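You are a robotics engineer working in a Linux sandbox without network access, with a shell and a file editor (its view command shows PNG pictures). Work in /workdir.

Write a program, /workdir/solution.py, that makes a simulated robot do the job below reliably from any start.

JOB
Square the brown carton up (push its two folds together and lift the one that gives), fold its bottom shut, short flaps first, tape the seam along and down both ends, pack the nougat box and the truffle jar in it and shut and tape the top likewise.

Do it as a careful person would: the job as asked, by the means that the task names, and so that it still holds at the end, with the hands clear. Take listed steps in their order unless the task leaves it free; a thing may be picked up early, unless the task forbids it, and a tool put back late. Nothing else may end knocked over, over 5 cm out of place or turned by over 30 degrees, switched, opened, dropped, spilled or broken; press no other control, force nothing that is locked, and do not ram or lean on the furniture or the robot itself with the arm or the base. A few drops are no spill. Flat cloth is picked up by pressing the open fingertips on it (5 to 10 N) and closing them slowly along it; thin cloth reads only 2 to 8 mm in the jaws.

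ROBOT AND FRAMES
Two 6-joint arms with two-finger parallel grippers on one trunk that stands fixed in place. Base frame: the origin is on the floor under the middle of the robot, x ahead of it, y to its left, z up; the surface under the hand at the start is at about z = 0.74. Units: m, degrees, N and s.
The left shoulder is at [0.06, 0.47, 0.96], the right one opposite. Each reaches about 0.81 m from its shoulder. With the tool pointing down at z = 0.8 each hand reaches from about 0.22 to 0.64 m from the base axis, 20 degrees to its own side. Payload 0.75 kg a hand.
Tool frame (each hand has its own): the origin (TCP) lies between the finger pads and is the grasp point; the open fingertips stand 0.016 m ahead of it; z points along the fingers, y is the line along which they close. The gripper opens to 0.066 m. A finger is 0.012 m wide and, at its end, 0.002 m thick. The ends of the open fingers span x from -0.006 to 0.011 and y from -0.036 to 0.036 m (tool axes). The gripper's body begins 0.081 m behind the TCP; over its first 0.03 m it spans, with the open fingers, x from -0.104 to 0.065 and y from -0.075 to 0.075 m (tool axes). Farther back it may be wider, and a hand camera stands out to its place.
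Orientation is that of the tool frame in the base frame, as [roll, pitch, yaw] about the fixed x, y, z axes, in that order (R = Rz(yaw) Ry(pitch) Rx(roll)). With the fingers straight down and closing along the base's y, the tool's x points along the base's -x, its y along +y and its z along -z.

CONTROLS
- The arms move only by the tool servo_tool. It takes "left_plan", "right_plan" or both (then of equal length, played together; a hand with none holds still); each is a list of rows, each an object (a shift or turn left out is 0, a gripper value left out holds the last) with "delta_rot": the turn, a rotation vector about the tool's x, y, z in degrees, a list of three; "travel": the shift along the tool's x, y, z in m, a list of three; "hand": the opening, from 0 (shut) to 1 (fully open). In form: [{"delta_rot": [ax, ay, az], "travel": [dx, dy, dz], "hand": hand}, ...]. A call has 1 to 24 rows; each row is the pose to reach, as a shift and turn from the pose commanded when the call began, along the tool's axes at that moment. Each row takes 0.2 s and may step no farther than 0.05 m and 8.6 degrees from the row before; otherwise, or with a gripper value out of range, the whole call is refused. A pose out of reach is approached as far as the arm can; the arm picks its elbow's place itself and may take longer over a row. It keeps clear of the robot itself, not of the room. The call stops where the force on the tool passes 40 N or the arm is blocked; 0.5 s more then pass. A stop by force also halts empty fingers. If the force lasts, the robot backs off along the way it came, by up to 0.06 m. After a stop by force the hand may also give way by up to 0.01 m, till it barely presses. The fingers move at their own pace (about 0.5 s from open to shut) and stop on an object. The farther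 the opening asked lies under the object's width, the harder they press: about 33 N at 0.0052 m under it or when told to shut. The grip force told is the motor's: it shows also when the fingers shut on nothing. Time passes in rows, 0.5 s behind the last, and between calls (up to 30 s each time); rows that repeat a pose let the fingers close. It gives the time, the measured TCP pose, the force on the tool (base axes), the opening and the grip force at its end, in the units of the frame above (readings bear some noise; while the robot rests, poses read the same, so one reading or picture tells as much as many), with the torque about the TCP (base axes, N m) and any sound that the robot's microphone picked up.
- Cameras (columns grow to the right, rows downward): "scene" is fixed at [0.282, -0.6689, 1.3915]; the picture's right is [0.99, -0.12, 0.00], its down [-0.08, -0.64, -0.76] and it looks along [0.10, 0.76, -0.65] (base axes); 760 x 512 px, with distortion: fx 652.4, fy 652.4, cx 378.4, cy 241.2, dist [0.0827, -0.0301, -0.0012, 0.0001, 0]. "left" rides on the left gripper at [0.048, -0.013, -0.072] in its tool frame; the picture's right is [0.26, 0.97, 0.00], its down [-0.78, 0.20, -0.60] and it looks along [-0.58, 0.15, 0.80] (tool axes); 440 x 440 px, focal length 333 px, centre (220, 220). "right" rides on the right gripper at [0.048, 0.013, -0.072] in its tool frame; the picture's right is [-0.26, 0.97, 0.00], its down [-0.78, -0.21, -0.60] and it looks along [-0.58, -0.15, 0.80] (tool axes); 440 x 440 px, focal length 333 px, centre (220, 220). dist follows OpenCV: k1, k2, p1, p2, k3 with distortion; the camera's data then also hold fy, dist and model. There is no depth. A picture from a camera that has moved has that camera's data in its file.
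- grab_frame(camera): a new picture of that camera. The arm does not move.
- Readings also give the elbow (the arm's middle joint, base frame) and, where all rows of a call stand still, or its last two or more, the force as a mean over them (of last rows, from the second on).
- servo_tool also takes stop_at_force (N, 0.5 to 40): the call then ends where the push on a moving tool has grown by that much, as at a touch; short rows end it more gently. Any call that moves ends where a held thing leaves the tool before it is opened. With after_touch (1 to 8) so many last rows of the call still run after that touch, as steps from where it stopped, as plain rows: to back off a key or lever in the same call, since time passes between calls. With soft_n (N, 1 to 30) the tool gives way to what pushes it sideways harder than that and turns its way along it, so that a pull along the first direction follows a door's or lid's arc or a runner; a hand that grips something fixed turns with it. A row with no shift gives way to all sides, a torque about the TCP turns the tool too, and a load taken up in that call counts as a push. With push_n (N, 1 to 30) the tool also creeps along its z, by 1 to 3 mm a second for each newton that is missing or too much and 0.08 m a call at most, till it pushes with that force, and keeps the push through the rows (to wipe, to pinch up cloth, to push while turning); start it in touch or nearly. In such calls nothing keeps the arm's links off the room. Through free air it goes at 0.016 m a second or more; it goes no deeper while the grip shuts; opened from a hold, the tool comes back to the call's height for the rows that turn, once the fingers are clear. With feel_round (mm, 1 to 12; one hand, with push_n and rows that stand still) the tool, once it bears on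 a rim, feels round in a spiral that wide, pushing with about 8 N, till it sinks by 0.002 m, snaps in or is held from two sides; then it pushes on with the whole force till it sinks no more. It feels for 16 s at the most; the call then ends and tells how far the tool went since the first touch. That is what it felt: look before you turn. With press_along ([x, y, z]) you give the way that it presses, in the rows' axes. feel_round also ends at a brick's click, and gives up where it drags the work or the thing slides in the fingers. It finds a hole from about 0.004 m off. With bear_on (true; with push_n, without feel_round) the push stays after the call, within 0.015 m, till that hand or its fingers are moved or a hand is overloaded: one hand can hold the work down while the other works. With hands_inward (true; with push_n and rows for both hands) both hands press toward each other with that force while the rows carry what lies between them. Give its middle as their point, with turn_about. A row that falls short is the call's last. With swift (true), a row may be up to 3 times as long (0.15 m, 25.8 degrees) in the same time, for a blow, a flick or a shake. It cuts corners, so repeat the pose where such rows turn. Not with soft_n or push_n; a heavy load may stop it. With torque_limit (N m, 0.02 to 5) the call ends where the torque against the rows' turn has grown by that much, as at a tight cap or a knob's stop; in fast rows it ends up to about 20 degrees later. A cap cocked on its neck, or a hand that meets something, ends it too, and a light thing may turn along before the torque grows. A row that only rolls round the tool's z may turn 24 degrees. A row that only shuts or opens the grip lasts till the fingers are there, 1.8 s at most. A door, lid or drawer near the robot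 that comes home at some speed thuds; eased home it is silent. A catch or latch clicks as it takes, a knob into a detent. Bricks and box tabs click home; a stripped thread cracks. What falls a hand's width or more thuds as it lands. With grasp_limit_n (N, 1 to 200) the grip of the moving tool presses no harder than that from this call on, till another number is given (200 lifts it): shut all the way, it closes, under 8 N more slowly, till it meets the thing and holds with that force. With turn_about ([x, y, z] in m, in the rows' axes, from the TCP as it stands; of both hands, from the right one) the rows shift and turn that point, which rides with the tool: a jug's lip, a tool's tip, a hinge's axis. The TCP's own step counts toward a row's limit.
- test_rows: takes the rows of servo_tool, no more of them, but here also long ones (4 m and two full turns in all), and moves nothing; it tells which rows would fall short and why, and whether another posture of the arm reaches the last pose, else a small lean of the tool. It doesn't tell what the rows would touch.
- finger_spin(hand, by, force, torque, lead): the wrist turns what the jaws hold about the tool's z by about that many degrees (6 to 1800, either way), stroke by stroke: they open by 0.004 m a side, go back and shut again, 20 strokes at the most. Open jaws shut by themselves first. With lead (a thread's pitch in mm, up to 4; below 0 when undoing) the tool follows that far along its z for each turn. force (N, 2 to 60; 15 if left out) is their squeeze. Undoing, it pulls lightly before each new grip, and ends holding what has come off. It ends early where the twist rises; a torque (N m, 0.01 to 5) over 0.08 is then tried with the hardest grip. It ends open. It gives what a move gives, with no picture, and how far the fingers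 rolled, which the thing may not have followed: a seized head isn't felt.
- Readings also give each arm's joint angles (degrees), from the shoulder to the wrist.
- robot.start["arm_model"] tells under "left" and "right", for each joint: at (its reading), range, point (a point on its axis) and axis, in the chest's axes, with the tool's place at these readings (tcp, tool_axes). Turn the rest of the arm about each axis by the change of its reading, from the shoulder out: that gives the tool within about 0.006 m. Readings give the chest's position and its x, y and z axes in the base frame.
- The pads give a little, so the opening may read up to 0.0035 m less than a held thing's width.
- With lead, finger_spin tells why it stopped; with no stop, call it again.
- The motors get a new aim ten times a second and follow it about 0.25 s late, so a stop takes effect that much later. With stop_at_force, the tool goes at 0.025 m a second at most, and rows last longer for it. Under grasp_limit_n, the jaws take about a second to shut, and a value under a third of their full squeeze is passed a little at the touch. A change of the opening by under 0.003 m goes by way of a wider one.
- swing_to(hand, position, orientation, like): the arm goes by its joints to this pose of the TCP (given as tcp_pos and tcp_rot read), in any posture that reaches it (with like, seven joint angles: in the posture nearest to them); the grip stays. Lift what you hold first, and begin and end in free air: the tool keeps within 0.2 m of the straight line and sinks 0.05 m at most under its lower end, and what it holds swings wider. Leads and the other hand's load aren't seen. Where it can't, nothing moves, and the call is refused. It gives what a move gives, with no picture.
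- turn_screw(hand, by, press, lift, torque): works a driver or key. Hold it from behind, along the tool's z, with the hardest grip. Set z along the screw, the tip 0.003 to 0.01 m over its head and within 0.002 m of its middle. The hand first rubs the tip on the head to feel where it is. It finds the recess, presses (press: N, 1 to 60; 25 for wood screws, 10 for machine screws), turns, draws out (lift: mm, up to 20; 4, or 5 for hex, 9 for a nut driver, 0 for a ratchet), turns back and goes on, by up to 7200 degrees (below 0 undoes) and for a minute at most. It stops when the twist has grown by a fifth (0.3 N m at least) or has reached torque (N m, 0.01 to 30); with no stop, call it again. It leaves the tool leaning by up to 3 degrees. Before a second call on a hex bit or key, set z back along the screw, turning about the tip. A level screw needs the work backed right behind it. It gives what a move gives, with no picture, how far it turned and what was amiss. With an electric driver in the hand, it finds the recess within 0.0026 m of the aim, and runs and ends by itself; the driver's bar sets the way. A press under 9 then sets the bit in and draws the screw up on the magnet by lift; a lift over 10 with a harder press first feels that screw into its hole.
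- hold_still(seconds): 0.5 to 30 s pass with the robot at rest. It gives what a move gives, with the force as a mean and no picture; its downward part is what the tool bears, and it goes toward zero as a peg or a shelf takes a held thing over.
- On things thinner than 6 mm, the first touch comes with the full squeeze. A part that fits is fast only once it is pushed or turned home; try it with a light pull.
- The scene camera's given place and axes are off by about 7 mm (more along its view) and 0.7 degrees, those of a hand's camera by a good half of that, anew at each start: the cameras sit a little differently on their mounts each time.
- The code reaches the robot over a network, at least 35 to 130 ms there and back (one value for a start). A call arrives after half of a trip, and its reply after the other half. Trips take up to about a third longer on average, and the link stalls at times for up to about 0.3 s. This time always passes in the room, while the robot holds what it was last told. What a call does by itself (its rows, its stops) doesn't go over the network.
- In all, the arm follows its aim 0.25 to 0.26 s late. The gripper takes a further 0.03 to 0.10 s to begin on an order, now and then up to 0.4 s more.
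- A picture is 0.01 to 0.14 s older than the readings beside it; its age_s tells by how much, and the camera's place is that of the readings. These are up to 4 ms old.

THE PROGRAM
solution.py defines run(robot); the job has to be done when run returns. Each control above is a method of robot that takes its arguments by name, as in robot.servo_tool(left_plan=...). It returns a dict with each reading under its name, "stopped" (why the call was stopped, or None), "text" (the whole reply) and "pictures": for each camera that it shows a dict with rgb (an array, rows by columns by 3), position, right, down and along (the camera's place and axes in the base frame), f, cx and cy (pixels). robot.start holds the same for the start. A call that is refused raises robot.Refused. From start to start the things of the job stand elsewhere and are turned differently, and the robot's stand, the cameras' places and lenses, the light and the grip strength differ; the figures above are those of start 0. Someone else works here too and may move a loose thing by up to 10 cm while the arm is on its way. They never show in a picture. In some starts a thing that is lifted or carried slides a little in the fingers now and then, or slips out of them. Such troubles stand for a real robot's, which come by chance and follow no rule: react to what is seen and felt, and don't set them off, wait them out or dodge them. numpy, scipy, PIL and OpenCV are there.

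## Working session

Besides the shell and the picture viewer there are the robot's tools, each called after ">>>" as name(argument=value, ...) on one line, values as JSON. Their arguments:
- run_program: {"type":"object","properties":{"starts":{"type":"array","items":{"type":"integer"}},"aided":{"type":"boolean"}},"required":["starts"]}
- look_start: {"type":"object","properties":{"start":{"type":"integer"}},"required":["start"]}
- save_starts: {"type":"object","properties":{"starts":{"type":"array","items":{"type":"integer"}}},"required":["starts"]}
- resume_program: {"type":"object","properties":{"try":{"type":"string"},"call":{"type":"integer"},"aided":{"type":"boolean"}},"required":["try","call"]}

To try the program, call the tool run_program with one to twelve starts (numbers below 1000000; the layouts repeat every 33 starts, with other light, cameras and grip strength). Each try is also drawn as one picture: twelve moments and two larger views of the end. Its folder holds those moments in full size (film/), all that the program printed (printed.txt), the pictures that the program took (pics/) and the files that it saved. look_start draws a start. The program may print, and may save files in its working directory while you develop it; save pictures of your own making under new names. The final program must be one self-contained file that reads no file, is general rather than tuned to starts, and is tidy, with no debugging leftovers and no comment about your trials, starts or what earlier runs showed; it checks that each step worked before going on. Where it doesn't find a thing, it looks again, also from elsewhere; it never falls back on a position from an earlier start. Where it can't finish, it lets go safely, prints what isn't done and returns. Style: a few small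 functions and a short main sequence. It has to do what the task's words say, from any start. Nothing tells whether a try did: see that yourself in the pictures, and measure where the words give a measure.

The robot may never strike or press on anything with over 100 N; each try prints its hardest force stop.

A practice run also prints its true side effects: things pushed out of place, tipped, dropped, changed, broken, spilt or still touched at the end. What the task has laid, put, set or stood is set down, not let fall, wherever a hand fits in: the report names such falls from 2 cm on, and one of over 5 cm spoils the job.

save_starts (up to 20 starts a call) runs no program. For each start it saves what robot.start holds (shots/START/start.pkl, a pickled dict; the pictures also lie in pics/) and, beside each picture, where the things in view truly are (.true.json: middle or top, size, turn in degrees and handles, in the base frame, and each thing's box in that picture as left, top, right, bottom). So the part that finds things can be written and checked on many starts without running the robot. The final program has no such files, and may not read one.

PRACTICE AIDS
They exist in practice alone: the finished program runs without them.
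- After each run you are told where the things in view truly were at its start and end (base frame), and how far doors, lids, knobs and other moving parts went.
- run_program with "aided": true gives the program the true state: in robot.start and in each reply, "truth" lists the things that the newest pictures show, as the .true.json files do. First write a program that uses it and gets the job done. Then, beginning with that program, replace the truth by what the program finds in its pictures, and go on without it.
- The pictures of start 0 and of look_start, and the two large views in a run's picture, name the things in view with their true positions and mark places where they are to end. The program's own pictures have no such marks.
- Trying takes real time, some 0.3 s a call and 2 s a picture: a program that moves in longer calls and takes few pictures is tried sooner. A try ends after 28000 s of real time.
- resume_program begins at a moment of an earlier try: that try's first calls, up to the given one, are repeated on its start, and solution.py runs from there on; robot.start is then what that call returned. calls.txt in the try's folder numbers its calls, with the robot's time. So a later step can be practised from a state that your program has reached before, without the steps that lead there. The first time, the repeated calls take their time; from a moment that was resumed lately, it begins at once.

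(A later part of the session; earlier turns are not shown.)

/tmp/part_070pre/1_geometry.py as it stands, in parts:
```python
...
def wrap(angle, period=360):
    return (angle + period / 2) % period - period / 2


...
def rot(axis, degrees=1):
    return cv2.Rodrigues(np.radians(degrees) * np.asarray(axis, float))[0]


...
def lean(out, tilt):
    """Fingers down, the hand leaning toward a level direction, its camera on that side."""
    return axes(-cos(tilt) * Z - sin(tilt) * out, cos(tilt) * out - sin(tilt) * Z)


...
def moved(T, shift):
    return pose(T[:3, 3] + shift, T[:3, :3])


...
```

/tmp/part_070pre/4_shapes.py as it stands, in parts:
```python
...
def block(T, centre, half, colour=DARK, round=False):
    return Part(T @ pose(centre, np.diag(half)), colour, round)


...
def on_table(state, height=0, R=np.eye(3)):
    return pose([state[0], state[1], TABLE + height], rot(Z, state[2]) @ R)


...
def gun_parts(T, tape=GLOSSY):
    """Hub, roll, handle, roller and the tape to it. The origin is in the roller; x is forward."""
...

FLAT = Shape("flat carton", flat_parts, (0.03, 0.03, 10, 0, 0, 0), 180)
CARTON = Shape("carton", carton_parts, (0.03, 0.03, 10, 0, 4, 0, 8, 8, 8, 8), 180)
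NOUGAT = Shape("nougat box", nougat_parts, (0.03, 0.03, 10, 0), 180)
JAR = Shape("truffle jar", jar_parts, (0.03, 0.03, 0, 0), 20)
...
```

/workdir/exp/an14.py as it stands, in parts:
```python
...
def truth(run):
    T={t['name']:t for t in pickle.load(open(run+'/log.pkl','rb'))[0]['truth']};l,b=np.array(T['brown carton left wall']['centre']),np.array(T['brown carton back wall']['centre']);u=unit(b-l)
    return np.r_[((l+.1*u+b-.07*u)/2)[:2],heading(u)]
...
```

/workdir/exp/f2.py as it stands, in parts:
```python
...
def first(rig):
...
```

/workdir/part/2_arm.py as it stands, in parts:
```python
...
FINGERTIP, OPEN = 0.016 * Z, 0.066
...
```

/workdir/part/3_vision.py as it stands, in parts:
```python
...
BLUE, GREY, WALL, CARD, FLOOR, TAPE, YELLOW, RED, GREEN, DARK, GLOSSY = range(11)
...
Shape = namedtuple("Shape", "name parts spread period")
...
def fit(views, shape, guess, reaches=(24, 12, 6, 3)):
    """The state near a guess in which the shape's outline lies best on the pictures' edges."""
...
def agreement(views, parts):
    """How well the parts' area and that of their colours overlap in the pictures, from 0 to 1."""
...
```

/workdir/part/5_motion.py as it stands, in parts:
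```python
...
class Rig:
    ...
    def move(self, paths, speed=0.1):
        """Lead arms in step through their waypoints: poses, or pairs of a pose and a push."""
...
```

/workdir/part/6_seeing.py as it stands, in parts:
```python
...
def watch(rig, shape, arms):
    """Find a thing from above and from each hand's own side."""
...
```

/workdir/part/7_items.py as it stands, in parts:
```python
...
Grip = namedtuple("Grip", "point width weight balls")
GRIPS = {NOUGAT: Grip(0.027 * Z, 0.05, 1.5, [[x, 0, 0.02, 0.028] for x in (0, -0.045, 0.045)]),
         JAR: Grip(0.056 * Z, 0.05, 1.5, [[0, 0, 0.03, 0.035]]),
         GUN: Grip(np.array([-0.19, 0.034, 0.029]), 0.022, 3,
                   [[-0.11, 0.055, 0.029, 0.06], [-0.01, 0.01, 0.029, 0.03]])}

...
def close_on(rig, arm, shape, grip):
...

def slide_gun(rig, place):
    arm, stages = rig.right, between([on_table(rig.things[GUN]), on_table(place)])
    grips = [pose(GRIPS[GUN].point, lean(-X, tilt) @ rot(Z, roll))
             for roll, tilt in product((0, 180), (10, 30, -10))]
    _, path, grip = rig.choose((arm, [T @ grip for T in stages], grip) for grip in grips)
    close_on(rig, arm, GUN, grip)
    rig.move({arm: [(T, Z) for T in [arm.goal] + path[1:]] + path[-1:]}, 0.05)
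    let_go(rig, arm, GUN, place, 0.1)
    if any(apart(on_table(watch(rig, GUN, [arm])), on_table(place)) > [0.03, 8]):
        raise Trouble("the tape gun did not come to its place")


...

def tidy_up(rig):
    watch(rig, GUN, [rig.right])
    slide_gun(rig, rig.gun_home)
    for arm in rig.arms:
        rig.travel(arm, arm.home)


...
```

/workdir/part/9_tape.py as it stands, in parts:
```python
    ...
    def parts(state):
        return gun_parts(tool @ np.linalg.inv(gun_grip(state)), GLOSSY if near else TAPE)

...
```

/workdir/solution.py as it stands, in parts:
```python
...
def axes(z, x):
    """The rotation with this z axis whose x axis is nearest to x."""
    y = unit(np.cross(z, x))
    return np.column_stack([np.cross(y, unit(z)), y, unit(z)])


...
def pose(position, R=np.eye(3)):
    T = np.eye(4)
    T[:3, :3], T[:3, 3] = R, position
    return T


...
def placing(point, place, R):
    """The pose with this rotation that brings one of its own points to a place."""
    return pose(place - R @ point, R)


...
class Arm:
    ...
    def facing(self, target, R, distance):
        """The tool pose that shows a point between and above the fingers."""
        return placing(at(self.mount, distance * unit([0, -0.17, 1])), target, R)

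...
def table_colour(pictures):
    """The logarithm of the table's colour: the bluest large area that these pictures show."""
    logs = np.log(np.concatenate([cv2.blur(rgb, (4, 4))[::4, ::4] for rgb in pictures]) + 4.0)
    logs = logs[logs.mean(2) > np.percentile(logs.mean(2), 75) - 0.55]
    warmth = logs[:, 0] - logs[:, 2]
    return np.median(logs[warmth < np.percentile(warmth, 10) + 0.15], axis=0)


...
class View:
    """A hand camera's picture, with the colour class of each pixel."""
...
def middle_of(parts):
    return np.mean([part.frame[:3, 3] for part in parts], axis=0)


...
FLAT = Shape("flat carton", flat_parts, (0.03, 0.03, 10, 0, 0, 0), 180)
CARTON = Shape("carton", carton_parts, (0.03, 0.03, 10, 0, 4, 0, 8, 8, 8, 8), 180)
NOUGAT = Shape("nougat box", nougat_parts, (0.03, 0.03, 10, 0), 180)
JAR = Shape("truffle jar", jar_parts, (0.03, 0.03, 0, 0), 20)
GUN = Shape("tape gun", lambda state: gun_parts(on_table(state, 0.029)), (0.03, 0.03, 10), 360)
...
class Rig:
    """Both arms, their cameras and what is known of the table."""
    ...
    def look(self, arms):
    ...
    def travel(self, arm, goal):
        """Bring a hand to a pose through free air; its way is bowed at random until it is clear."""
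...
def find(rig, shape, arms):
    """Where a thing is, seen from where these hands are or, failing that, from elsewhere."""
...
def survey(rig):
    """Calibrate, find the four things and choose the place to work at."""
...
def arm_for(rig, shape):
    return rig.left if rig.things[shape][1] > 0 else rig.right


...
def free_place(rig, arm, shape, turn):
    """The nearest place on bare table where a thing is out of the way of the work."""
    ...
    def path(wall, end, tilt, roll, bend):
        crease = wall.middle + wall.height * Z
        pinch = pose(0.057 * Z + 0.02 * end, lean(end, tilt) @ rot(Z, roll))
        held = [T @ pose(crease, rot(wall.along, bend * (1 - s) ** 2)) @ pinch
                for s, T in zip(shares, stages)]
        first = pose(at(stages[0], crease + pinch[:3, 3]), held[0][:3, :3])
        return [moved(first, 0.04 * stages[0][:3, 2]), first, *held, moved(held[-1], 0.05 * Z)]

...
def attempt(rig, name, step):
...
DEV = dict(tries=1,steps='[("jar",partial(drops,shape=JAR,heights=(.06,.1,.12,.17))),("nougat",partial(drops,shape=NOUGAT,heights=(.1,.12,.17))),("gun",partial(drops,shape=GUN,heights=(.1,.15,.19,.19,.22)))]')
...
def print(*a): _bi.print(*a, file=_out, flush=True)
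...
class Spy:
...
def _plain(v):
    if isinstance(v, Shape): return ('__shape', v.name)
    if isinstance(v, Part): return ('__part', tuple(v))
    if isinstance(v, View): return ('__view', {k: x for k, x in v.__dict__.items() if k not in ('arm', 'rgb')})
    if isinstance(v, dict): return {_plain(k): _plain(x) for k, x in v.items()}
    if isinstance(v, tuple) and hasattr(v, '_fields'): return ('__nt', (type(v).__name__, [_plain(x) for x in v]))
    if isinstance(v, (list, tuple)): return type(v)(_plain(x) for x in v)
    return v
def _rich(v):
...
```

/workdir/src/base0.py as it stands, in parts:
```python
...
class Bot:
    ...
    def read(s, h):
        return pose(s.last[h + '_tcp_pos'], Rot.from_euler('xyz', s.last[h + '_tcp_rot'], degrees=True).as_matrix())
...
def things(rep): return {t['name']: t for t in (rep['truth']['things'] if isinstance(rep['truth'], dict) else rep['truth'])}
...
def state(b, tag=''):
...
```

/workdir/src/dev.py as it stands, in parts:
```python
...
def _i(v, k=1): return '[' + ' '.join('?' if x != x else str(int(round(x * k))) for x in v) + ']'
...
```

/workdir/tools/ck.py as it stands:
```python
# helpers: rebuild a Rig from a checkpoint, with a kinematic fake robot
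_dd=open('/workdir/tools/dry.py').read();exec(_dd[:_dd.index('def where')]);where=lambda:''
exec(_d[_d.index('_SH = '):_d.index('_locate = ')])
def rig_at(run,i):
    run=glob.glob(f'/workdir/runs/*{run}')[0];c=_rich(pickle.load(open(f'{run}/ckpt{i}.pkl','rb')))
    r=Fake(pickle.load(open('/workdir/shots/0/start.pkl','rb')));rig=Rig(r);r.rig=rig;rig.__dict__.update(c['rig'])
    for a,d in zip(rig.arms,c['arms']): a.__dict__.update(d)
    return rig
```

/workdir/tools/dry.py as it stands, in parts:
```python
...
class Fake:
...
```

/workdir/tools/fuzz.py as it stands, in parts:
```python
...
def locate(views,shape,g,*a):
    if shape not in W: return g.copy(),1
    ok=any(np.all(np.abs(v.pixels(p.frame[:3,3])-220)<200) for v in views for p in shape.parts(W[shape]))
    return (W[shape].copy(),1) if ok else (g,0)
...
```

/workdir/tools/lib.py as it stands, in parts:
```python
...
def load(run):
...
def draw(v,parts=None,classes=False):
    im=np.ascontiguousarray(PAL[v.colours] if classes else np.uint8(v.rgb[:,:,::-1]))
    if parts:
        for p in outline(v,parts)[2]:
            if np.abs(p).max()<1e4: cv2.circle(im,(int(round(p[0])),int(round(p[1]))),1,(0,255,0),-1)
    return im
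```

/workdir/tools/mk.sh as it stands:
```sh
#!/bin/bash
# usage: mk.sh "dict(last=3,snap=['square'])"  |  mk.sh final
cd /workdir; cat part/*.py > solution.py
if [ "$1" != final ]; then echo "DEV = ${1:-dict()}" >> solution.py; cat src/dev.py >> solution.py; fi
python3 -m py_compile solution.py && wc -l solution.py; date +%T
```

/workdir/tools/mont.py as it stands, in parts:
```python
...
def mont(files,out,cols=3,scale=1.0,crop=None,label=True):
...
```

>>> resume_program(try="069_start49", call=338, aided=true)

```text
start 49: the program ran to its end; ended at 1240 s after 292 calls; force stops 0; side effects: order jar was dropped, not set down; order nougat was dropped, not set down; nougat box was let fall 17 cm into its place; truffle jar was let fall 15 cm into its place; picture: runs/073_start49/film.png
truly, at the start (base frame, m): brown carton middle [0.434, 0.159, 0.742], turned -95.0 degrees; nougat box middle [0.471, 0.322, 0.757], turned 14.0 degrees; brown carton inside top [0.389, 0.163, 0.813], turned -95.0 degrees; truffle jar middle [0.392, -0.125, 0.776], turned -143.0 degrees; brown carton back bottom flap middle [0.337, 0.027, 0.751], turned to 0.0 degrees (shut 90.0, open 0.0); brown carton back wall middle [0.423, 0.02, 0.751], turned to 178.0 degrees (shut 90.0, open 0.0); brown carton back top flap middle [0.509, 0.013, 0.751], turned to 0.0 degrees (shut 90.0, open 0.0); brown carton front bottom flap middle [0.348, 0.166, 0.742], turned to 0.0 degrees (shut 90.0, open 0.0); brown carton left bottom flap middle [0.354, 0.196, 0.748], turned to 0.0 degrees (shut 90.0, open 0.0); brown carton left wall middle [0.436, 0.189, 0.748], turned to 2.0 degrees (shut 90.0, open 0.0); brown carton front top flap middle [0.52, 0.152, 0.742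], turned to 0.0 degrees (shut 90.0, open 0.0); brown carton left top flap middle [0.518, 0.183, 0.748], turned to 0.0 degrees (shut 90.0, open 0.0); red tape gun middle [0.463, -0.297, 0.769], turned 23.0 degrees
truly, at the end (base frame, m): nougat box middle [0.481, 0.396, 0.757], turned 179.0 degrees; truffle jar middle [0.324, -0.473, 0.776], turned 53.0 degrees; red tape gun middle [0.429, -0.431, 0.769], turned -24.0 degrees; brown carton back bottom flap middle [0.412, 0.024, 0.934], turned to 51.2 degrees (shut 90.0, open 0.0); brown carton front bottom flap middle [0.369, -0.053, 0.934], turned to 51.2 degrees (shut 90.0, open 0.0); brown carton left bottom flap middle [0.333, 0.018, 0.91], turned to 87.1 degrees (shut 90.0, open 0.0); brown carton back wall middle [0.426, 0.048, 0.861], turned to 90.4 degrees (shut 90.0, open 0.0); brown carton left wall middle [0.301, 0.035, 0.861], turned to 89.6 degrees (shut 90.0, open 0.0); brown carton back top flap middle [0.425, 0.048, 0.775], turned to 0.8 degrees (shut 90.0, open 0.0); brown carton left top flap middle [0.301, 0.035, 0.779], turned to 0.0 degrees (shut 90.0, open 0.0)
truly, parts that move: brown carton back bottom flap turns from 90 (shut) to 0 (open) degrees: 0 at the start, -11.6 to 90.3 on the way, 51.2 at the end; brown carton back wall turns from 90 (shut) to 0 (open) degrees: 178 at the start, 45 to 178 on the way, 90.4 at the end; brown carton back top flap turns from 90 (shut) to 0 (open) degrees: 0 at the start, -0.3 to 3.7 on the way, 0.8 at the end; brown carton front bottom flap turns from 90 (shut) to 0 (open) degrees: 0 at the start, -1.5 to 90.3 on the way, 51.2 at the end; brown carton left bottom flap turns from 90 (shut) to 0 (open) degrees: 0 at the start, 0 to 138.6 on the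 way, 87.1 at the end; brown carton left wall turns from 90 (shut) to 0 (open) degrees: 2 at the start, 2 to 135 on the way, 89.6 at the end; brown carton front top flap turns from 90 (shut) to 0 (open) degrees: 0 at the start, -2.8 to 3.3 on the way, 1.2 at the end; brown carton left top flap turns from 90 (shut) to 0 (open) degrees: 0 at the start, 0 to 0 on the way, 0 at the end
```

```bash
cd /workdir; R=$(ls -d runs/* | tail -1); echo $R; grep -v '^#' $R/out.txt | cut -c1-260
```

```text
runs/073_start49
resume /workdir/runs/069_start49/key10.pkl 0.0006999999999999507
DROP 357 truffle jar 0.06 {'name': 'truffle jar', 'centre': [0.331, -0.478, 0.776], 'size': [0.052, 0.052, 0.072], 'yaw': 46.0, 'tilt': 0, 'foot_top_z': [0.74, 0.812]}
DROP 377 truffle jar 0.1 {'name': 'truffle jar', 'centre': [0.331, -0.478, 0.776], 'size': [0.052, 0.052, 0.072], 'yaw': 47.0, 'tilt': 0, 'foot_top_z': [0.74, 0.812]}
DROP 397 truffle jar 0.12 {'name': 'truffle jar', 'centre': [0.329, -0.479, 0.776], 'size': [0.052, 0.052, 0.072], 'yaw': 47.0, 'tilt': 0, 'foot_top_z': [0.74, 0.812]}
DROP 417 truffle jar 0.17 {'name': 'truffle jar', 'centre': [0.328, -0.478, 0.776], 'size': [0.052, 0.052, 0.072], 'yaw': 47.0, 'tilt': 0, 'foot_top_z': [0.74, 0.812]}
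DONE 10 jar call=418 t=847 C[390 -14 861] h-29 up0 a90 B[51 ? 51 87] T[1 ? 1 0]
DROP 435 nougat box 0.1 {'name': 'nougat box', 'centre': [0.482, 0.394, 0.757], 'size': [0.13, 0.05, 0.034], 'yaw': 180.0, 'tilt': 0, 'foot_top_z': [0.74, 0.774]}
DROP 453 nougat box 0.12 {'name': 'nougat box', 'centre': [0.481, 0.395, 0.757], 'size': [0.13, 0.05, 0.034], 'yaw': 180.0, 'tilt': 0, 'foot_top_z': [0.74, 0.774]}
DROP 471 nougat box 0.17 {'name': 'nougat box', 'centre': [0.481, 0.396, 0.757], 'size': [0.13, 0.05, 0.034], 'yaw': 179.0, 'tilt': 0, 'foot_top_z': [0.74, 0.774]}
DONE 11 nougat call=472 t=934 C[390 -14 861] h-29 up0 a90 B[51 ? 51 87] T[? ? 1 0]
DROP 491 tape gun 0.1 {'name': 'red tape gun', 'centre': [0.476, -0.411, 0.769], 'size': [0.307, 0.125, 0.058], 'yaw': -33.0, 'tilt': 0, 'foot_top_z': [0.74, 0.798], 'handles': [[0.389, -0.374, 0.769]]}
DROP 525 tape gun 0.15 {'name': 'red tape gun', 'centre': [0.446, -0.441, 0.769], 'size': [0.307, 0.125, 0.058], 'yaw': -16.0, 'tilt': 0, 'foot_top_z': [0.74, 0.798], 'handles': [[0.351, -0.432, 0.769]]}
DROP 559 tape gun 0.19 {'name': 'red tape gun', 'centre': [0.451, -0.405, 0.769], 'size': [0.307, 0.125, 0.058], 'yaw': -40.0, 'tilt': 0, 'foot_top_z': [0.74, 0.798], 'handles': [[0.369, -0.358, 0.769]]}
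DROP 594 tape gun 0.19 {'name': 'red tape gun', 'centre': [0.436, -0.413, 0.769], 'size': [0.307, 0.125, 0.058], 'yaw': -32.0, 'tilt': 0, 'foot_top_z': [0.74, 0.798], 'handles': [[0.348, -0.378, 0.769]]}
DROP 628 tape gun 0.22 {'name': 'red tape gun', 'centre': [0.429, -0.431, 0.769], 'size': [0.307, 0.125, 0.058], 'yaw': -24.0, 'tilt': 0, 'foot_top_z': [0.74, 0.798], 'handles': [[0.337, -0.409, 0.769]]}
DONE 12 gun call=629 t=1240 C[390 -14 861] h-29 up0 a90 B[51 ? 51 87] T[1 ? 1 0]
END 630 C[390 -14 861] h-29 up0 a90 B[51 ? 51 87] T[? ? 1 0]
```

>>> save_starts(starts=[126])

```text
shots/126: start.pkl, pics/000_scene.true.json, pics/000_right.true.json, pics/000_left.true.json
```

```bash
cd /workdir; cp final_v3.py solution.py; cat > tools/rebuild.py <<'EOF'
# rebuild.py RUN START : calibration of a final-build run, from its pictures
exec(open('/workdir/tools/ck.py').read())
import json
def recorded(run,start):
    st=pickle.load(open(f'/workdir/shots/{start}/start.pkl','rb'));r=Fake(st);rig=Rig(r)
    cam=lambda d:pose(d['position'],axes(d['along'],d['right']))
    given={a.name:np.linalg.inv(a.read)@cam(st['pictures'][a.name]) for a in rig.arms}
    fs=sorted(glob.glob(f'/workdir/runs/{run}/pics/*.png'),key=lambda f:int(os.path.basename(f).split('_')[0]))[3:]
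    def view(f):
        a=rig.left if 'left' in f else rig.right;d=json.load(open(f[:-3]+'json'));d['rgb']=cv2.imread(f)[:,:,::-1].copy()
        a.read=cam(d)@np.linalg.inv(given[a.name])
        if a.table_colour is None: a.table_colour=table_colour([st['pictures'][a.name]['rgb'],d['rgb']])
        return View(a,d)
    it=iter(fs);rig.look=lambda arms:[view(next(it)) for a in arms];rig.travel=lambda *a:None;rig.relax=lambda:None
    survey(rig)
    for k in('look','travel','relax'): del rig.__dict__[k]
    return rig,lambda n:view(next(f for f in fs if int(os.path.basename(f).split('_')[0])>=n))
if len(sys.argv)>2:
    rig,view=recorded(*sys.argv[1:3]);print([a.offsets for a in rig.arms],{k.name:v for k,v in rig.things.items()},rig.site)
    rig.gun_home=rig.things[GUN];rig.gun_rest=rig.things[GUN]=free_place(rig,rig.right,GUN,-20)
    for s in(JAR,NOUGAT): rig.things[s]=free_place(rig,arm_for(rig,s),s,0)
    del rig.things[FLAT];rig.things[CARTON]=np.r_[rig.site,-29,0,90,0,51,87,51,87.];print({k.name:v for k,v in rig.things.items()})
    pickle.dump(_plain(dict(rig={k:v for k,v in rig.__dict__.items() if k not in('robot','arms','left','right')},arms=[{k:a.__dict__[k] for k in('offsets','mount','table_colour')} for a in rig.arms],
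       views=[view(n) for n in(414,418,422,426,430,434,453,457,461,464,468)])),open('/workdir/rebuilt.pkl','wb'))
EOF
OMP_NUM_THREADS=1 python3 tools/rebuild.py 072_start126 126
cat > src/r126.py <<'EOF'

def _true(name): return next((t for n, t in _spy.truth.items() if name in n), None)
def run(robot):
    global _spy
    spy = _spy = Spy(robot); c = _rich(_pk.load(open('/workdir/rebuilt.pkl', 'rb')))
    relax = Rig.relax; Rig.relax = lambda s: None; rig = Rig(spy); Rig.relax = relax
    rig.__dict__.update(c['rig'])
    for a, d in zip(rig.arms, c['arms']): a.__dict__.update(d)
    rig.relax(); spy.rig = rig
    try:
        for name, step in eval(DEV['steps']):
            ok = attempt(rig, name, step); print('DONE' if ok else 'FAILED', name, spy.n, _true('gun'))
            if not ok: break
    except Exception: print('CRASH', _tb.format_exc()[-900:])
    finally:
        spy.grab_frame(camera='scene'); print('END', spy.n, _true('gun')); _pk.dump(spy.log, open('log.pkl', 'wb'))
EOF
tools/mk.sh "dict(tries=1,steps='[(\"look\",lambda rig:rig.look([rig.right]))]')"; cat src/r126.py >> solution.py
```

```text
[array([ 0.192,  0.213, -0.403, -1.723, -0.909,  2.52 ]), array([ 0.085,  0.578, -0.766, -0.811,  1.111,  0.723])] {'flat carton': array([  0.456,  -0.052, -90.189,   0.   ,   0.   ,   0.   ]), 'tape gun': array([ 0.637, -0.443, 10.288]), 'nougat box': array([  0.491,   0.177, -25.984,   0.   ]), 'truffle jar': array([ 0.416, -0.273,  0.   ,  0.   ])} [ 0.38 -0.02]
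{'tape gun': array([  0.63,  -0.57, -20.  ]), 'nougat box': array([0.48, 0.39, 0.  , 0.  ]), 'truffle jar': array([ 0.36, -0.57,  0.  ,  0.  ]), 'carton': array([  0.38,  -0.02, -29.  ,   0.  ,  90.  ,   0.  ,  51.  ,  87.  ,  51.  ,  87.  ])}
1619 solution.py
01:13:32
```

>>> resume_program(try="072_start126", call=367, aided=true)

```text
start 126: the program ran to its end; ended at 745 s after 5 calls; force stops 0; side effects: none; picture: runs/075_start126/film.png
truly, at the start (base frame, m): brown carton middle [0.455, 0.02, 0.742], turned -90.0 degrees; nougat box middle [0.49, 0.179, 0.757], turned -26.0 degrees; brown carton inside top [0.41, 0.02, 0.813], turned -90.0 degrees; truffle jar middle [0.416, -0.271, 0.776], turned -48.0 degrees; brown carton left bottom flap middle [0.373, 0.05, 0.748], turned to 0.0 degrees (shut 90.0, open 0.0); brown carton front bottom flap middle [0.369, 0.02, 0.742], turned to 0.0 degrees (shut 90.0, open 0.0); brown carton back bottom flap middle [0.369, -0.12, 0.751], turned to 0.0 degrees (shut 90.0, open 0.0); brown carton left wall middle [0.455, 0.05, 0.748], turned to 2.0 degrees (shut 90.0, open 0.0); brown carton back wall middle [0.455, -0.12, 0.751], turned to 178.0 degrees (shut 90.0, open 0.0); brown carton left top flap middle [0.537, 0.05, 0.748], turned to 0.0 degrees (shut 90.0, open 0.0); brown carton front top flap middle [0.541, 0.02, 0.742], turned to 0.0 degrees (shut 90.0, open 0.0); brown carton back top flap middle [0.541, -0.12, 0.751], turned to 0.0 degrees (shut 90.0, open 0.0); red tape gun middle [0.489, -0.416, 0.769], turned 10.0 degrees
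truly, at the end (base frame, m): brown carton middle [0.352, -0.079, 0.861], turned -29.0 degrees; nougat box middle [0.476, 0.396, 0.757], turned 0.0 degrees; truffle jar middle [0.359, -0.567, 0.776], turned 177.0 degrees; brown carton back bottom flap middle [0.409, 0.022, 0.935], turned to 51.2 degrees (shut 90.0, open 0.0); brown carton left bottom flap middle [0.329, 0.016, 0.91], turned to 87.4 degrees (shut 90.0, open 0.0); brown carton left wall middle [0.298, 0.033, 0.861], turned to 89.2 degrees (shut 90.0, open 0.0); brown carton front bottom flap middle [0.365, -0.054, 0.935], turned to 51.2 degrees (shut 90.0, open 0.0); brown carton back wall middle [0.422, 0.047, 0.861], turned to 90.8 degrees (shut 90.0, open 0.0); brown carton right bottom flap middle [0.445, -0.048, 0.91], turned to 87.4 degrees (shut 90.0, open 0.0); brown carton left top flap middle [0.298, 0.033, 0.779], turned to 0.0 degrees (shut 90.0, open 0.0); brown carton back top flap middle [0.422, 0.046, 0.775], turned to 1.1 degrees (shut 90.0, open 0.0); brown carton right wall middle [0.476, -0.065, 0.861], turned to 89.2 degrees (shut 90.0, open 0.0); red tape gun middle [0.417, -0.372, 0.789], turned -27.0 degrees; brown carton front top flap middle [0.352, -0.078, 0.775], turned to 1.4 degrees (shut 90.0, open 0.0); brown carton right top flap middle [0.476, -0.065, 0.779], turned to -0.0 degrees (shut 90.0, open 0.0)
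truly, parts that move: brown carton left bottom flap turns from 90 (shut) to 0 (open) degrees: 0 at the start, 0 to 138.6 on the way, 87.4 at the end; brown carton front bottom flap turns from 90 (shut) to 0 (open) degrees: 0 at the start, -1.5 to 90.3 on the way, 51.2 at the end; brown carton back bottom flap turns from 90 (shut) to 0 (open) degrees: 0 at the start, -11.7 to 90.3 on the way, 51.2 at the end; brown carton left wall turns from 90 (shut) to 0 (open) degrees: 2 at the start, 2 to 135 on the way, 89.2 at the end; brown carton back wall turns from 90 (shut) to 0 (open) degrees: 178 at the start, 45 to 178 on the way, 90.8 at the end; brown carton left top flap turns from 90 (shut) to 0 (open) degrees: 0 at the start, 0 to 0 on the way, 0 at the end; brown carton front top flap turns from 90 (shut) to 0 (open) degrees: 0 at the start, -2.8 to 3.4 on the way, 1.4 at the end; brown carton back top flap turns from 90 (shut) to 0 (open) degrees: 0 at the start, -0.2 to 4.4 on the way, 1.1 at the end
```

```bash
cd /workdir; cp final_v3.py solution.py; R=$(ls -d runs/* | tail -1); echo $R; cut -c1-300 $R/out.txt
```

```text
runs/075_start126
DONE look 4 {'name': 'red tape gun', 'centre': [0.417, -0.372, 0.789], 'size': [0.307, 0.125, 0.058], 'yaw': -27.0, 'tilt': 90, 'foot_top_z': [0.676, 0.903], 'handles': [[0.334, -0.33, 0.772]]}
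END 5 {'name': 'red tape gun', 'centre': [0.417, -0.372, 0.789], 'size': [0.307, 0.125, 0.058], 'yaw': -27.0, 'tilt': 90, 'foot_top_z': [0.676, 0.903], 'handles': [[0.334, -0.33, 0.772]]}
```

```bash
cd /workdir; cat > /tmp/t.py <<'EOF'
import sys;sys.argv=sys.argv[:1]
exec(open('/workdir/tools/rebuild.py').read())
rig,view=recorded('072_start126',126)
ns=(414,418,422,426,430,434,453,457,461,464,468);V=[view(n) for n in ns]
def tipped_gun_parts(state):
    roll,pitch,height=state[3:]
    return gun_parts(on_table(state,height,rot(Y,-pitch)@rot(X,roll)),TAPE)[1:]
TIP=Shape('t',tipped_gun_parts,(0.03,0.03,10,0,0,0),360)
LIES=[(-90,21.4,.149),(90,7,.012),(180,0,.029),(0,0,.029)]
rig.things={JAR:np.array([.359,-.567,0,0]),CARTON:np.r_[.385,-.016,-29,0,90,0,51,87,51,87.]}
ims=[]
for n,v in zip(ns,V):
    res=[locate([v],TIP,np.r_[.63,-.57,-20,l],rig.parts()) for l in LIES]
    print(n,[f'{_i(s[:2],1000)} {wrap(s[2]):.0f} {sc:.2f}' for s,sc in res]);ims+=[draw(v,tipped_gun_parts(res[0][0]))]
for k in (0,3,6):
    res=[locate(V[k:k+4],TIP,np.r_[.63,-.57,-20,l],rig.parts()) for l in LIES]
    print(k,[f'{_i(s[:2],1000)} {wrap(s[2]):.0f} {sc:.2f}' for s,sc in res],tipped_gun_parts(res[0][0])[1].frame[:3,3])
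mont(ims,'/workdir/view/a.jpg',6,.55)
EOF
OMP_NUM_THREADS=1 python3 /tmp/t.py
```

```text
414 ['[462 -472] -94 0.26', '[570 -134] 71 0.22', '[552 -243] 24 0.14', '[622 -170] 61 0.12']
418 ['[507 -439] -43 0.41', '[419 -455] -141 0.35', '[618 -298] -27 0.33', '[402 -323] -151 0.38']
422 ['[508 -415] 125 0.77', '[625 -522] -33 0.62', '[501 -489] 125 0.64', '[279 -419] -147 0.61']
426 ['[732 -248] -122 0.35', '[540 -461] -38 0.24', '[571 -317] -8 0.37', '[673 -161] -136 0.31']
430 ['[517 -424] -28 0.29', '[527 -475] -46 0.19', '[567 -318] -8 0.24', '[589 -255] 59 0.13']
434 ['[630 -570] -20 0.00', '[630 -570] -20 0.00', '[630 -570] -20 0.00', '[630 -570] -20 0.00']
453 ['[465 -478] -81 0.26', '[723 -289] -109 0.16', '[552 -24] 53 0.09', '[618 -168] 62 0.12']
457 ['[459 -407] 169 0.60', '[553 -434] -22 0.72', '[556 -401] -55 0.41', '[569 -501] -39 0.45']
461 ['[519 -426] -28 0.87', '[392 -343] 144 0.45', '[241 -376] 162 0.45', '[526 -503] -34 0.48']
464 ['[486 -510] -102 0.53', '[460 -285] 102 0.54', '[485 -274] 67 0.68', '[398 -465] -119 0.68']
468 ['[630 -570] -20 0.00', '[630 -570] -20 0.00', '[630 -570] -20 0.00', '[630 -570] -20 0.00']
0 ['[387 -351] 148 0.39', '[533 -465] -40 0.41', '[546 -438] -36 0.37', '[291 -442] -140 0.31'] [ 0.558 -0.456  0.774]
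3 ['[723 -259] -123 0.25', '[485 -418] -108 0.15', '[569 -316] -7 0.28', '[682 -140] -136 0.23'] [ 0.833 -0.091  0.774]
6 ['[382 -356] 153 0.46', '[530 -424] -25 0.62', '[599 -329] -8 0.39', '[509 -463] -29 0.40'] [ 0.561 -0.447  0.774]
```

View /workdir/view/a.jpg

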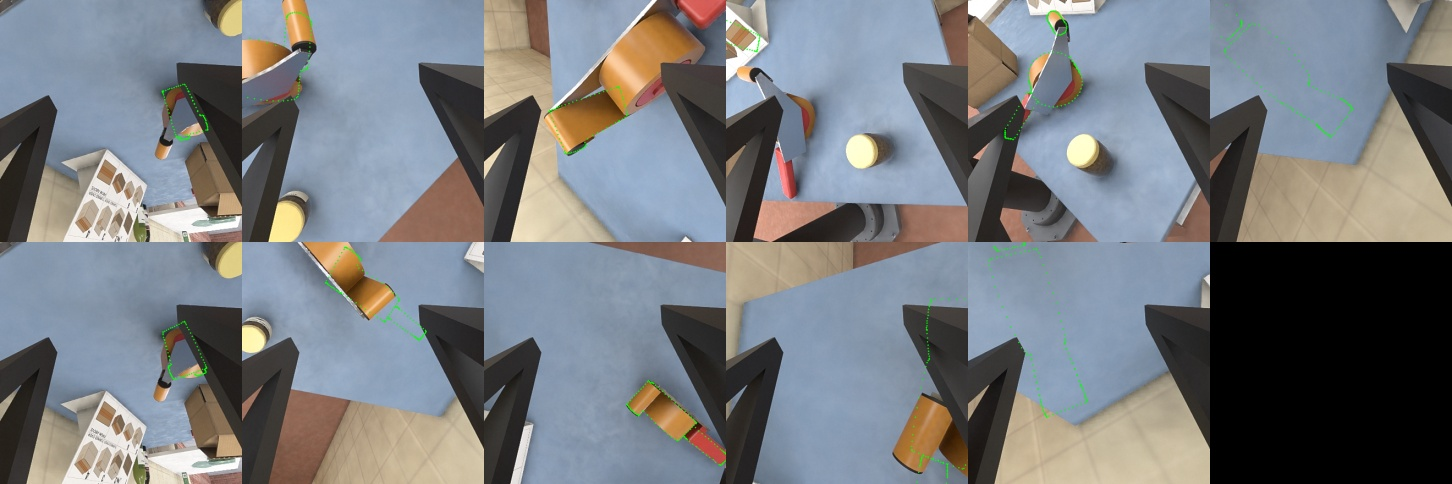

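```bash
cd /workdir; python3 - <<'EOF'
def sub(f,a,b):
    s=open(f).read();assert s.count(a)==1,(f,a,s.count(a));open(f,'w').write(s.replace(a,b))
sub('part/4_shapes.py','''

FLAT = Shape(''','''

def tipped_gun_parts(state):
    """The gun standing on its roll and the end of its handle, its side plate hiding some of it."""
    T = on_table(state, 0.149, rot(Y, -21.4) @ rot(X, -90))
    plate = block(T @ pose([-0.1, 0.04, -0.027], rot(Z, -12)), 0, [0.075, 0.032, 0.001])
    return gun_parts(T, TAPE)[1:] + [plate]


FLAT = Shape(''')
s=open('part/4_shapes.py').read();open('part/4_shapes.py','w').write(s+'TIPPED_GUN = GUN._replace(parts=tipped_gun_parts)\n')
sub('part/7_items.py','''[-0.01, 0.01, 0.029, 0.03]])}''','''[-0.01, 0.01, 0.029, 0.03]]),
         TIPPED_GUN: Grip(np.array([-0.192, 0, 0.037]), 0.026, 3, [])}''')
sub('part/7_items.py','''def slide_gun(rig, place):''','''def roll_gun_flat(rig):
    """Tilt a tape gun that stands on edge over to its side plate, and ease it down."""
    arm, edge = rig.right, pose(-0.027 * Y)
    grip = pose(GRIPS[TIPPED_GUN].point, lean(-X, 21))
    rig.things[TIPPED_GUN] = rig.things.pop(GUN)
    try:
        watch(rig, TIPPED_GUN, [arm])
        close_on(rig, arm, TIPPED_GUN, grip)
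    finally:
        state = rig.things[GUN] = rig.things.pop(TIPPED_GUN)
    rig.move({arm: [on_table(state) @ edge @ pose(0, rot(X, angle)) @ np.linalg.inv(edge) @ grip
                    for angle in range(10, 51, 10)]}, 0.04)
    rig.grip([arm], OPEN)
    rig.move({arm: [on_table(state, height) @ moved(grip, -0.06 * Y) for height in (0, 0.1)]}, 0.04)
    state += rot(Z, state[2]) @ [0, -0.176, -21.4]


def watch_gun(rig):
    """Find the tape gun; after a fall it may have to be laid flat first."""
    try:
        return watch(rig, GUN, [rig.right])
    except Trouble:
        roll_gun_flat(rig)
        return watch(rig, GUN, [rig.right])


def slide_gun(rig, place):''')
sub('part/7_items.py','''def tidy_up(rig):
    watch(rig, GUN, [rig.right])''','''def tidy_up(rig):
    watch_gun(rig)''')
sub('part/9_tape.py','on_table(watch(rig, GUN, [arm]))','on_table(watch_gun(rig))')
EOF
cat > /tmp/t.py <<'EOF'
import sys;sys.argv=sys.argv[:1]
exec(open('/workdir/tools/rebuild.py').read())
rig,view=recorded('072_start126',126)
fs=[int(os.path.basename(f).split('_')[0]) for f in glob.glob('/workdir/runs/072_start126/pics/*right.png')]
ns=sorted(n for n in fs if n>410 and n-1 not in [int(os.path.basename(f).split('_')[0]) for f in glob.glob('/workdir/runs/072_start126/pics/*left.png')])
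rig.things={JAR:np.array([.359,-.567,0,0]),CARTON:np.r_[.385,-.016,-29,0,90,0,51,87,51,87.]}
o=''
for n in ns:
    v=view(n);s,sc=locate([v],TIPPED_GUN,np.r_[.63,-.57,-20],rig.parts());t=fit([v],TIPPED_GUN,np.r_[.519,-.425,-27.5])
    o+=f'{n}: {_i(s[:2],1000)} {wrap(s[2]):.0f} {sc:.2f} ({agreement([v],tipped_gun_parts(t)):.2f}); '
print(o)
EOF
OMP_NUM_THREADS=1 python3 /tmp/t.py
```

```text
414: [477 -471] -88 0.22 (0.48); 418: [506 -439] -45 0.48 (0.68); 422: [507 -414] 125 0.77 (0.83); 426: [723 -251] -111 0.27 (0.76); 430: [435 -470] -89 0.20 (0.63); 434: [630 -569] -20 0.00 (0.00); 453: [479 -471] -90 0.21 (0.48); 457: [459 -407] 169 0.60 (0.87); 461: [490 -412] -27 0.69 (0.86); 464: [467 -507] -106 0.47 (0.95); 468: [630 -581] -17 0.00 (0.00); 473: [686 -265] -112 0.22 (0.00); 493: [466 -469] -86 0.26 (0.47); 496: [531 -410] 5 0.50 (0.79); 499: [511 -365] 54 0.58 (0.79); 502: [489 -374] 96 0.58 (0.84); 505: [573 -595] -66 0.69 (0.88); 510: [400 -417] -180 0.19 (0.81); 530: [474 -465] -75 0.23 (0.47); 533: [340 -376] -160 0.51 (0.83); 538: [526 -411] -18 0.46 (0.78); 541: [389 -415] -160 0.56 (0.85); 545: [518 -425] -27 0.70 (0.70); 549: [518 -424] -26 0.84 (0.83); 568: [474 -465] -75 0.22 (0.45); 572: [480 -501] -57 0.17 (0.53); 576: [413 -377] 156 0.75 (0.95); 579: [519 -425] -27 0.87 (0.87); 585: [475 -406] 176 0.41 (0.89); 589: [502 -424] -28 0.67 (0.81); 
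```

```bash
cd /workdir; sed -i 's/gun_parts(T, TAPE)\[1:\] + \[plate\]/gun_parts(T, TAPE)[::-1] + [plate]/' part/4_shapes.py; OMP_NUM_THREADS=1 python3 /tmp/t.py
```

```text
414: [707 -297] -132 0.17 (0.47); 418: [486 -441] -135 0.38 (0.68); 422: [506 -412] -26 0.74 (0.83); 426: [686 -300] -129 0.27 (0.76); 430: [432 -485] -116 0.24 (0.63); 434: [630 -569] -20 0.00 (0.00); 453: [710 -285] -121 0.20 (0.48); 457: [507 -419] -28 0.80 (0.87); 461: [393 -360] 152 0.56 (0.87); 464: [543 -349] 66 0.60 (0.95); 468: [630 -581] -17 0.00 (0.00); 473: [685 -271] -113 0.21 (0.00); 493: [717 -296] -120 0.18 (0.45); 496: [474 -428] -159 0.36 (0.79); 499: [520 -425] -26 0.79 (0.79); 502: [518 -452] -44 0.77 (0.84); 505: [505 -380] 97 0.62 (0.88); 510: [724 -282] -129 0.26 (0.81); 530: [705 -303] -132 0.15 (0.46); 533: [460 -435] -164 0.52 (0.83); 538: [426 -422] -155 0.29 (0.78); 541: [429 -540] -108 0.23 (0.85); 545: [518 -424] -27 0.70 (0.70); 549: [517 -424] -26 0.84 (0.83); 568: [705 -305] -135 0.14 (0.46); 572: [511 -428] -90 0.16 (0.53); 576: [439 -389] 156 0.63 (0.95); 579: [427 -375] 150 0.62 (0.87); 585: [542 -426] -26 0.31 (0.89); 589: [524 -418] -25 0.70 (0.81); 
```

```bash
cd /workdir; python3 - <<'EOF'
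s=open('part/7_items.py').read()
a=s.index('def roll_gun_flat');b=s.index('def slide_gun')
s=s[:a]+'''def close_on_tipped_gun(rig, grip):
    """Search round the tape gun's last place for it standing on edge; gives its state."""
    arm, guess, views = rig.right, rig.things[GUN], []
    for aside in (-0.12, 0, 0.12):
        rig.travel(arm, arm.facing(middle_of(GUN.parts(guess)) + aside * Y, lean(-X, 0), 0.42))
        views += rig.look([arm])
    del rig.things[GUN]
    rig.things[TIPPED_GUN] = locate(views, TIPPED_GUN, guess, rig.parts())[0]
    try:
        find(rig, TIPPED_GUN, [arm])
        close_on(rig, arm, TIPPED_GUN, grip)
    finally:
        state, rig.things[GUN] = rig.things.pop(TIPPED_GUN), guess
    return state


def roll_gun_flat(rig):
    """Tilt the tipped tape gun over the edge of its side plate, and ease it down."""
    arm, grip, edge = rig.right, pose(GRIPS[TIPPED_GUN].point, lean(-X, 21)), -0.027 * Y
    state = close_on_tipped_gun(rig, grip)
    rig.things[GUN] = state + rot(Z, state[2]) @ [0, -0.176, -21.4]
    rig.move({arm: [on_table(state) @ placing(edge, edge, rot(X, angle)) @ grip
                    for angle in range(10, 51, 10)]}, 0.04)
    rig.grip([arm], OPEN)
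    rig.move({arm: [on_table(state, height) @ moved(grip, -0.06 * Y) for height in (0, 0.1)]}, 0.04)


def watch_gun(rig):
    """Find the tape gun; after a fall it may have to be laid flat first."""
    try:
        return watch(rig, GUN, [rig.right])
    except Trouble:
        roll_gun_flat(rig)
        return watch(rig, GUN, [rig.right])


'''+s[b:]
open('part/7_items.py','w').write(s)
EOF
tools/mk.sh "dict(tries=3,snap=['roll_gun_flat'],steps='[(\"tape\",tape)]')"; cat src/r126.py >> solution.py
```

```text
1664 solution.py
01:33:27
```

>>> resume_program(try="072_start126", call=367, aided=true)

```text
start 126: the program ran to its end; ended at 1186 s after 188 calls; force stops 0; side effects: none; picture: runs/076_start126/film.png
truly, at the start (base frame, m): brown carton middle [0.455, 0.02, 0.742], turned -90.0 degrees; nougat box middle [0.49, 0.179, 0.757], turned -26.0 degrees; brown carton inside top [0.41, 0.02, 0.813], turned -90.0 degrees; truffle jar middle [0.416, -0.271, 0.776], turned -48.0 degrees; brown carton left bottom flap middle [0.373, 0.05, 0.748], turned to 0.0 degrees (shut 90.0, open 0.0); brown carton front bottom flap middle [0.369, 0.02, 0.742], turned to 0.0 degrees (shut 90.0, open 0.0); brown carton back bottom flap middle [0.369, -0.12, 0.751], turned to 0.0 degrees (shut 90.0, open 0.0); brown carton left wall middle [0.455, 0.05, 0.748], turned to 2.0 degrees (shut 90.0, open 0.0); brown carton back wall middle [0.455, -0.12, 0.751], turned to 178.0 degrees (shut 90.0, open 0.0); brown carton left top flap middle [0.537, 0.05, 0.748], turned to 0.0 degrees (shut 90.0, open 0.0); brown carton front top flap middle [0.541, 0.02, 0.742], turned to 0.0 degrees (shut 90.0, open 0.0); brown carton back top flap middle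 [0.541, -0.12, 0.751], turned to 0.0 degrees (shut 90.0, open 0.0); red tape gun middle [0.489, -0.416, 0.769], turned 10.0 degrees
truly, at the end (base frame, m): brown carton middle [0.352, -0.079, 0.861], turned -29.0 degrees; truffle jar middle [0.359, -0.567, 0.776], turned 177.0 degrees; red tape gun middle [0.42, -0.371, 0.789], turned -30.0 degrees; brown carton front bottom flap middle [0.365, -0.054, 0.935], turned to 51.2 degrees (shut 90.0, open 0.0)
truly, parts that move: brown carton left bottom flap turns from 90 (shut) to 0 (open) degrees: 0 at the start, 0 to 87.4 on the way, 87.4 at the end; brown carton front bottom flap turns from 90 (shut) to 0 (open) degrees: 0 at the start, 0 to 51.2 on the way, 51.2 at the end; brown carton back bottom flap turns from 90 (shut) to 0 (open) degrees: 0 at the start, 0 to 51.2 on the way, 51.2 at the end; brown carton left wall turns from 90 (shut) to 0 (open) degrees: 2 at the start, 2 to 89.2 on the way, 89.2 at the end; brown carton back wall turns from 90 (shut) to 0 (open) degrees: 178 at the start, 90.8 to 178 on the way, 90.8 at the end; brown carton left top flap turns from 90 (shut) to 0 (open) degrees: 0 at the start, 0 to 0 on the way, 0 at the end; brown carton front top flap turns from 90 (shut) to 0 (open) degrees: 0 at the start, 0 to 1.4 on the way, 1.4 at the end; brown carton back top flap turns from 90 (shut) to 0 (open) degrees: 0 at the start, 0 to 1.1 on the way, 1.1 at the end
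```

```bash
cd /workdir; cp final_v3.py solution.py; R=$(ls -d runs/* | tail -1); echo $R; cut -c1-170 $R/out.txt
```

```text
runs/076_start126
#8 carton [390 -18] [-29 0 89 0 51 88 53 87] s=0.98 (0s) | C[387 -16 861] h-29 up0 a89 B[51 87 51 87] T[1 0 1 0]
#8 carton [390 -18] [-29 0 89 0 51 89 53 87] s=0.98 (0s) | C[387 -16 861] h-29 up0 a89 B[51 87 51 87] T[1 0 1 0]
#12 tape gun [474 -562] [-35] s=0.13 (1s) | err [-31 -66] yaw -27.0 tilt 90 z 0.789
#16 tape gun [630 -570] [-20] s=0.11 (0s) | err [97 -101] yaw -27.0 tilt 90 z 0.789
#20 tape gun [484 -377] [26] s=0.34 (1s) | err [-83 -20] yaw -27.0 tilt 90 z 0.789
#24 tape gun [630 -570] [-20] s=0.00 (0s) | err [97 -101] yaw -27.0 tilt 90 z 0.789
#27 tape gun [630 -570] [-20] s=0.00 (0s) | err [97 -101] yaw -27.0 tilt 90 z 0.789
#33 tape gun [213 -340] [-163] s=0.31 (2s) | err [-53 24] yaw -27.0 tilt 90 z 0.789
#44 tape gun [518 -425] [-27] s=0.85 (9s) | err [-3 58] yaw -27.0 tilt 90 z 0.789
#46 tape gun [517 -424] [-27] s=0.91 (4s) | err [-3 59] yaw -27.0 tilt 90 z 0.789
#51 tape gun [515 -422] [-27] s=0.87 (1s) | err [-6 61] yaw -27.0 tilt 90 z 0.789
While tape: the fingers missed the tape gun.
#69 carton [389 -18] [-29 0 88 0 52 89 52 87] s=0.98 (0s) | C[387 -16 861] h-29 up0 a89 B[51 87 51 87] T[1 0 1 0]
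#69 carton [389 -18] [-29 0 88 0 52 90 52 87] s=0.98 (0s) | C[387 -16 861] h-29 up0 a89 B[51 87 51 87] T[1 0 1 0]
#73 tape gun [498 -585] [-38] s=0.11 (1s) | err [-1 -84] yaw -28.0 tilt 90 z 0.789
#77 tape gun [237 -318] [-193] s=0.11 (2s) | err [-54 -28] yaw -28.0 tilt 90 z 0.789
#83 tape gun [327 -244] [154] s=0.48 (1s) | err [13 19] yaw -28.0 tilt 90 z 0.789
#86 tape gun [630 -570] [-20] s=0.09 (0s) | err [95 -101] yaw -28.0 tilt 90 z 0.789
#89 tape gun [622 -575] [-18] s=0.17 (0s) | err [83 -111] yaw -28.0 tilt 90 z 0.789
#93 tape gun [511 -350] [19] s=0.44 (2s) | err [-60 24] yaw -28.0 tilt 90 z 0.789
#102 tape gun [518 -427] [-28] s=0.84 (11s) | err [-2 59] yaw -28.0 tilt 90 z 0.789
#104 tape gun [517 -426] [-29] s=0.90 (4s) | err [-2 59] yaw -28.0 tilt 90 z 0.789
#109 tape gun [515 -424] [-28] s=0.87 (1s) | err [-5 62] yaw -28.0 tilt 90 z 0.789
While tape: the fingers missed the tape gun.
#127 carton [389 -18] [-29 0 88 0 52 91 52 87] s=0.98 (0s) | C[387 -16 861] h-29 up0 a89 B[51 87 51 87] T[1 0 1 0]
#127 carton [389 -18] [-29 0 88 0 52 92 52 87] s=0.98 (0s) | C[387 -16 861] h-29 up0 a89 B[51 87 51 87] T[1 0 1 0]
#131 tape gun [495 -585] [-38] s=0.12 (1s) | err [-6 -86] yaw -29.0 tilt 90 z 0.789
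#135 tape gun [641 -563] [-24] s=0.10 (0s) | err [112 -87] yaw -29.0 tilt 90 z 0.789
#139 tape gun [630 -570] [-20] s=0.00 (0s) | err [94 -102] yaw -29.0 tilt 90 z 0.789
#146 tape gun [419 -462] [-90] s=0.40 (1s) | err [51 51] yaw -29.0 tilt 90 z 0.789
#153 tape gun [490 -490] [-37] s=0.29 (2s) | err [-13 9] yaw -29.0 tilt 90 z 0.789
#159 tape gun [630 -570] [-20] s=0.12 (0s) | err [94 -102] yaw -29.0 tilt 90 z 0.789
#168 tape gun [518 -428] [-29] s=0.85 (9s) | err [-1 58] yaw -29.0 tilt 90 z 0.789
#170 tape gun [518 -427] [-29] s=0.91 (4s) | err [-1 59] yaw -29.0 tilt 90 z 0.789
#175 tape gun [515 -424] [-29] s=0.87 (1s) | err [-4 61] yaw -29.0 tilt 90 z 0.789
While tape: the fingers missed the tape gun.
FAILED tape 187 {'name': 'red tape gun', 'centre': [0.42, -0.371, 0.789], 'size': [0.307, 0.125, 0.058], 'yaw': -30.0, 'tilt': 90, 'foot_top_z': [0.676, 0.903], 'handles'
END 188 {'name': 'red tape gun', 'centre': [0.42, -0.371, 0.789], 'size': [0.307, 0.125, 0.058], 'yaw': -30.0, 'tilt': 90, 'foot_top_z': [0.676, 0.903], 'handles': [[0.33
```

```bash
cd /workdir; cat > /tmp/t.py <<'EOF'
exec(open('/workdir/tools/lib.py').read())
L=pickle.load(open('runs/076_start126/log.pkl','rb'))
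print([(e['n'],e['rep']['right_finger_gap']) for e in L if e['kind']=='servo_tool' and 'close_on:' in ' '.join(e['stack']) and 'grip' in ' '.join(e['stack'])])
L=pickle.load(open('runs/073_start49/log.pkl','rb'))
print([(e['n'],e['rep']['right_finger_gap']) for e in L if e['n']>472 and e['kind']=='servo_tool' and 'close_on:' in ' '.join(e['stack']) and 'grip' in ' '.join(e['stack'])][:6])
EOF
python3 /tmp/t.py
```

```text
[(47, 0.0659), (54, 0.0338), (105, 0.0659), (112, 0.0338), (171, 0.0659), (178, 0.0338)]
[(478, 0.066), (483, 0.0218), (497, 0.066), (503, 0.0218), (512, 0.0658), (517, 0.0217)]
```

```bash
cd /workdir; sed -i 's/0.037\]), 0.026, 3, \[\])/0.037]), 0.034, 3, [])/' part/7_items.py; tools/mk.sh "dict(tries=2,snap=['roll_gun_flat'],steps='[(\"tape\",tape)]')"; cat src/r126.py >> solution.py
```

```text
1664 solution.py
01:40:03
```

>>> resume_program(try="072_start126", call=367, aided=true)

```text
start 126: the program ran to its end; ended at 1042 s after 131 calls; force stops 0; side effects: none; picture: runs/077_start126/film.png
truly, at the start (base frame, m): brown carton middle [0.455, 0.02, 0.742], turned -90.0 degrees; nougat box middle [0.49, 0.179, 0.757], turned -26.0 degrees; brown carton inside top [0.41, 0.02, 0.813], turned -90.0 degrees; truffle jar middle [0.416, -0.271, 0.776], turned -48.0 degrees; brown carton left bottom flap middle [0.373, 0.05, 0.748], turned to 0.0 degrees (shut 90.0, open 0.0); brown carton front bottom flap middle [0.369, 0.02, 0.742], turned to 0.0 degrees (shut 90.0, open 0.0); brown carton back bottom flap middle [0.369, -0.12, 0.751], turned to 0.0 degrees (shut 90.0, open 0.0); brown carton left wall middle [0.455, 0.05, 0.748], turned to 2.0 degrees (shut 90.0, open 0.0); brown carton back wall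 middle [0.455, -0.12, 0.751], turned to 178.0 degrees (shut 90.0, open 0.0); brown carton left top flap middle [0.537, 0.05, 0.748], turned to 0.0 degrees (shut 90.0, open 0.0); brown carton front top flap middle [0.541, 0.02, 0.742], turned to 0.0 degrees (shut 90.0, open 0.0); brown carton back top flap middle [0.541, -0.12, 0.751], turned to 0.0 degrees (shut 90.0, open 0.0); red tape gun middle [0.489, -0.416, 0.769], turned 10.0 degrees
truly, at the end (base frame, m): brown carton middle [0.352, -0.079, 0.861], turned -29.0 degrees; truffle jar middle [0.359, -0.567, 0.776], turned 177.0 degrees; red tape gun middle [0.409, -0.375, 0.789], turned -23.0 degrees; brown carton front bottom flap middle [0.365, -0.054, 0.935], turned to 51.2 degrees (shut 90.0, open 0.0)
truly, parts that move: brown carton left bottom flap turns from 90 (shut) to 0 (open) degrees: 0 at the start, 0 to 87.4 on the way, 87.4 at the end; brown carton front bottom flap turns from 90 (shut) to 0 (open) degrees: 0 at the start, 0 to 51.2 on the way, 51.2 at the end; brown carton back bottom flap turns from 90 (shut) to 0 (open) degrees: 0 at the start, 0 to 51.2 on the way, 51.2 at the end; brown carton left wall turns from 90 (shut) to 0 (open) degrees: 2 at the start, 2 to 89.2 on the way, 89.2 at the end; brown carton back wall turns from 90 (shut) to 0 (open) degrees: 178 at the start, 90.8 to 178 on the way, 90.8 at the end; brown carton left top flap turns from 90 (shut) to 0 (open) degrees: 0 at the start, 0 to 0 on the way, 0 at the end; brown carton front top flap turns from 90 (shut) to 0 (open) degrees: 0 at the start, 0 to 1.4 on the way, 1.4 at the end; brown carton back top flap turns from 90 (shut) to 0 (open) degrees: 0 at the start, 0 to 1.1 on the way, 1.1 at the end
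```

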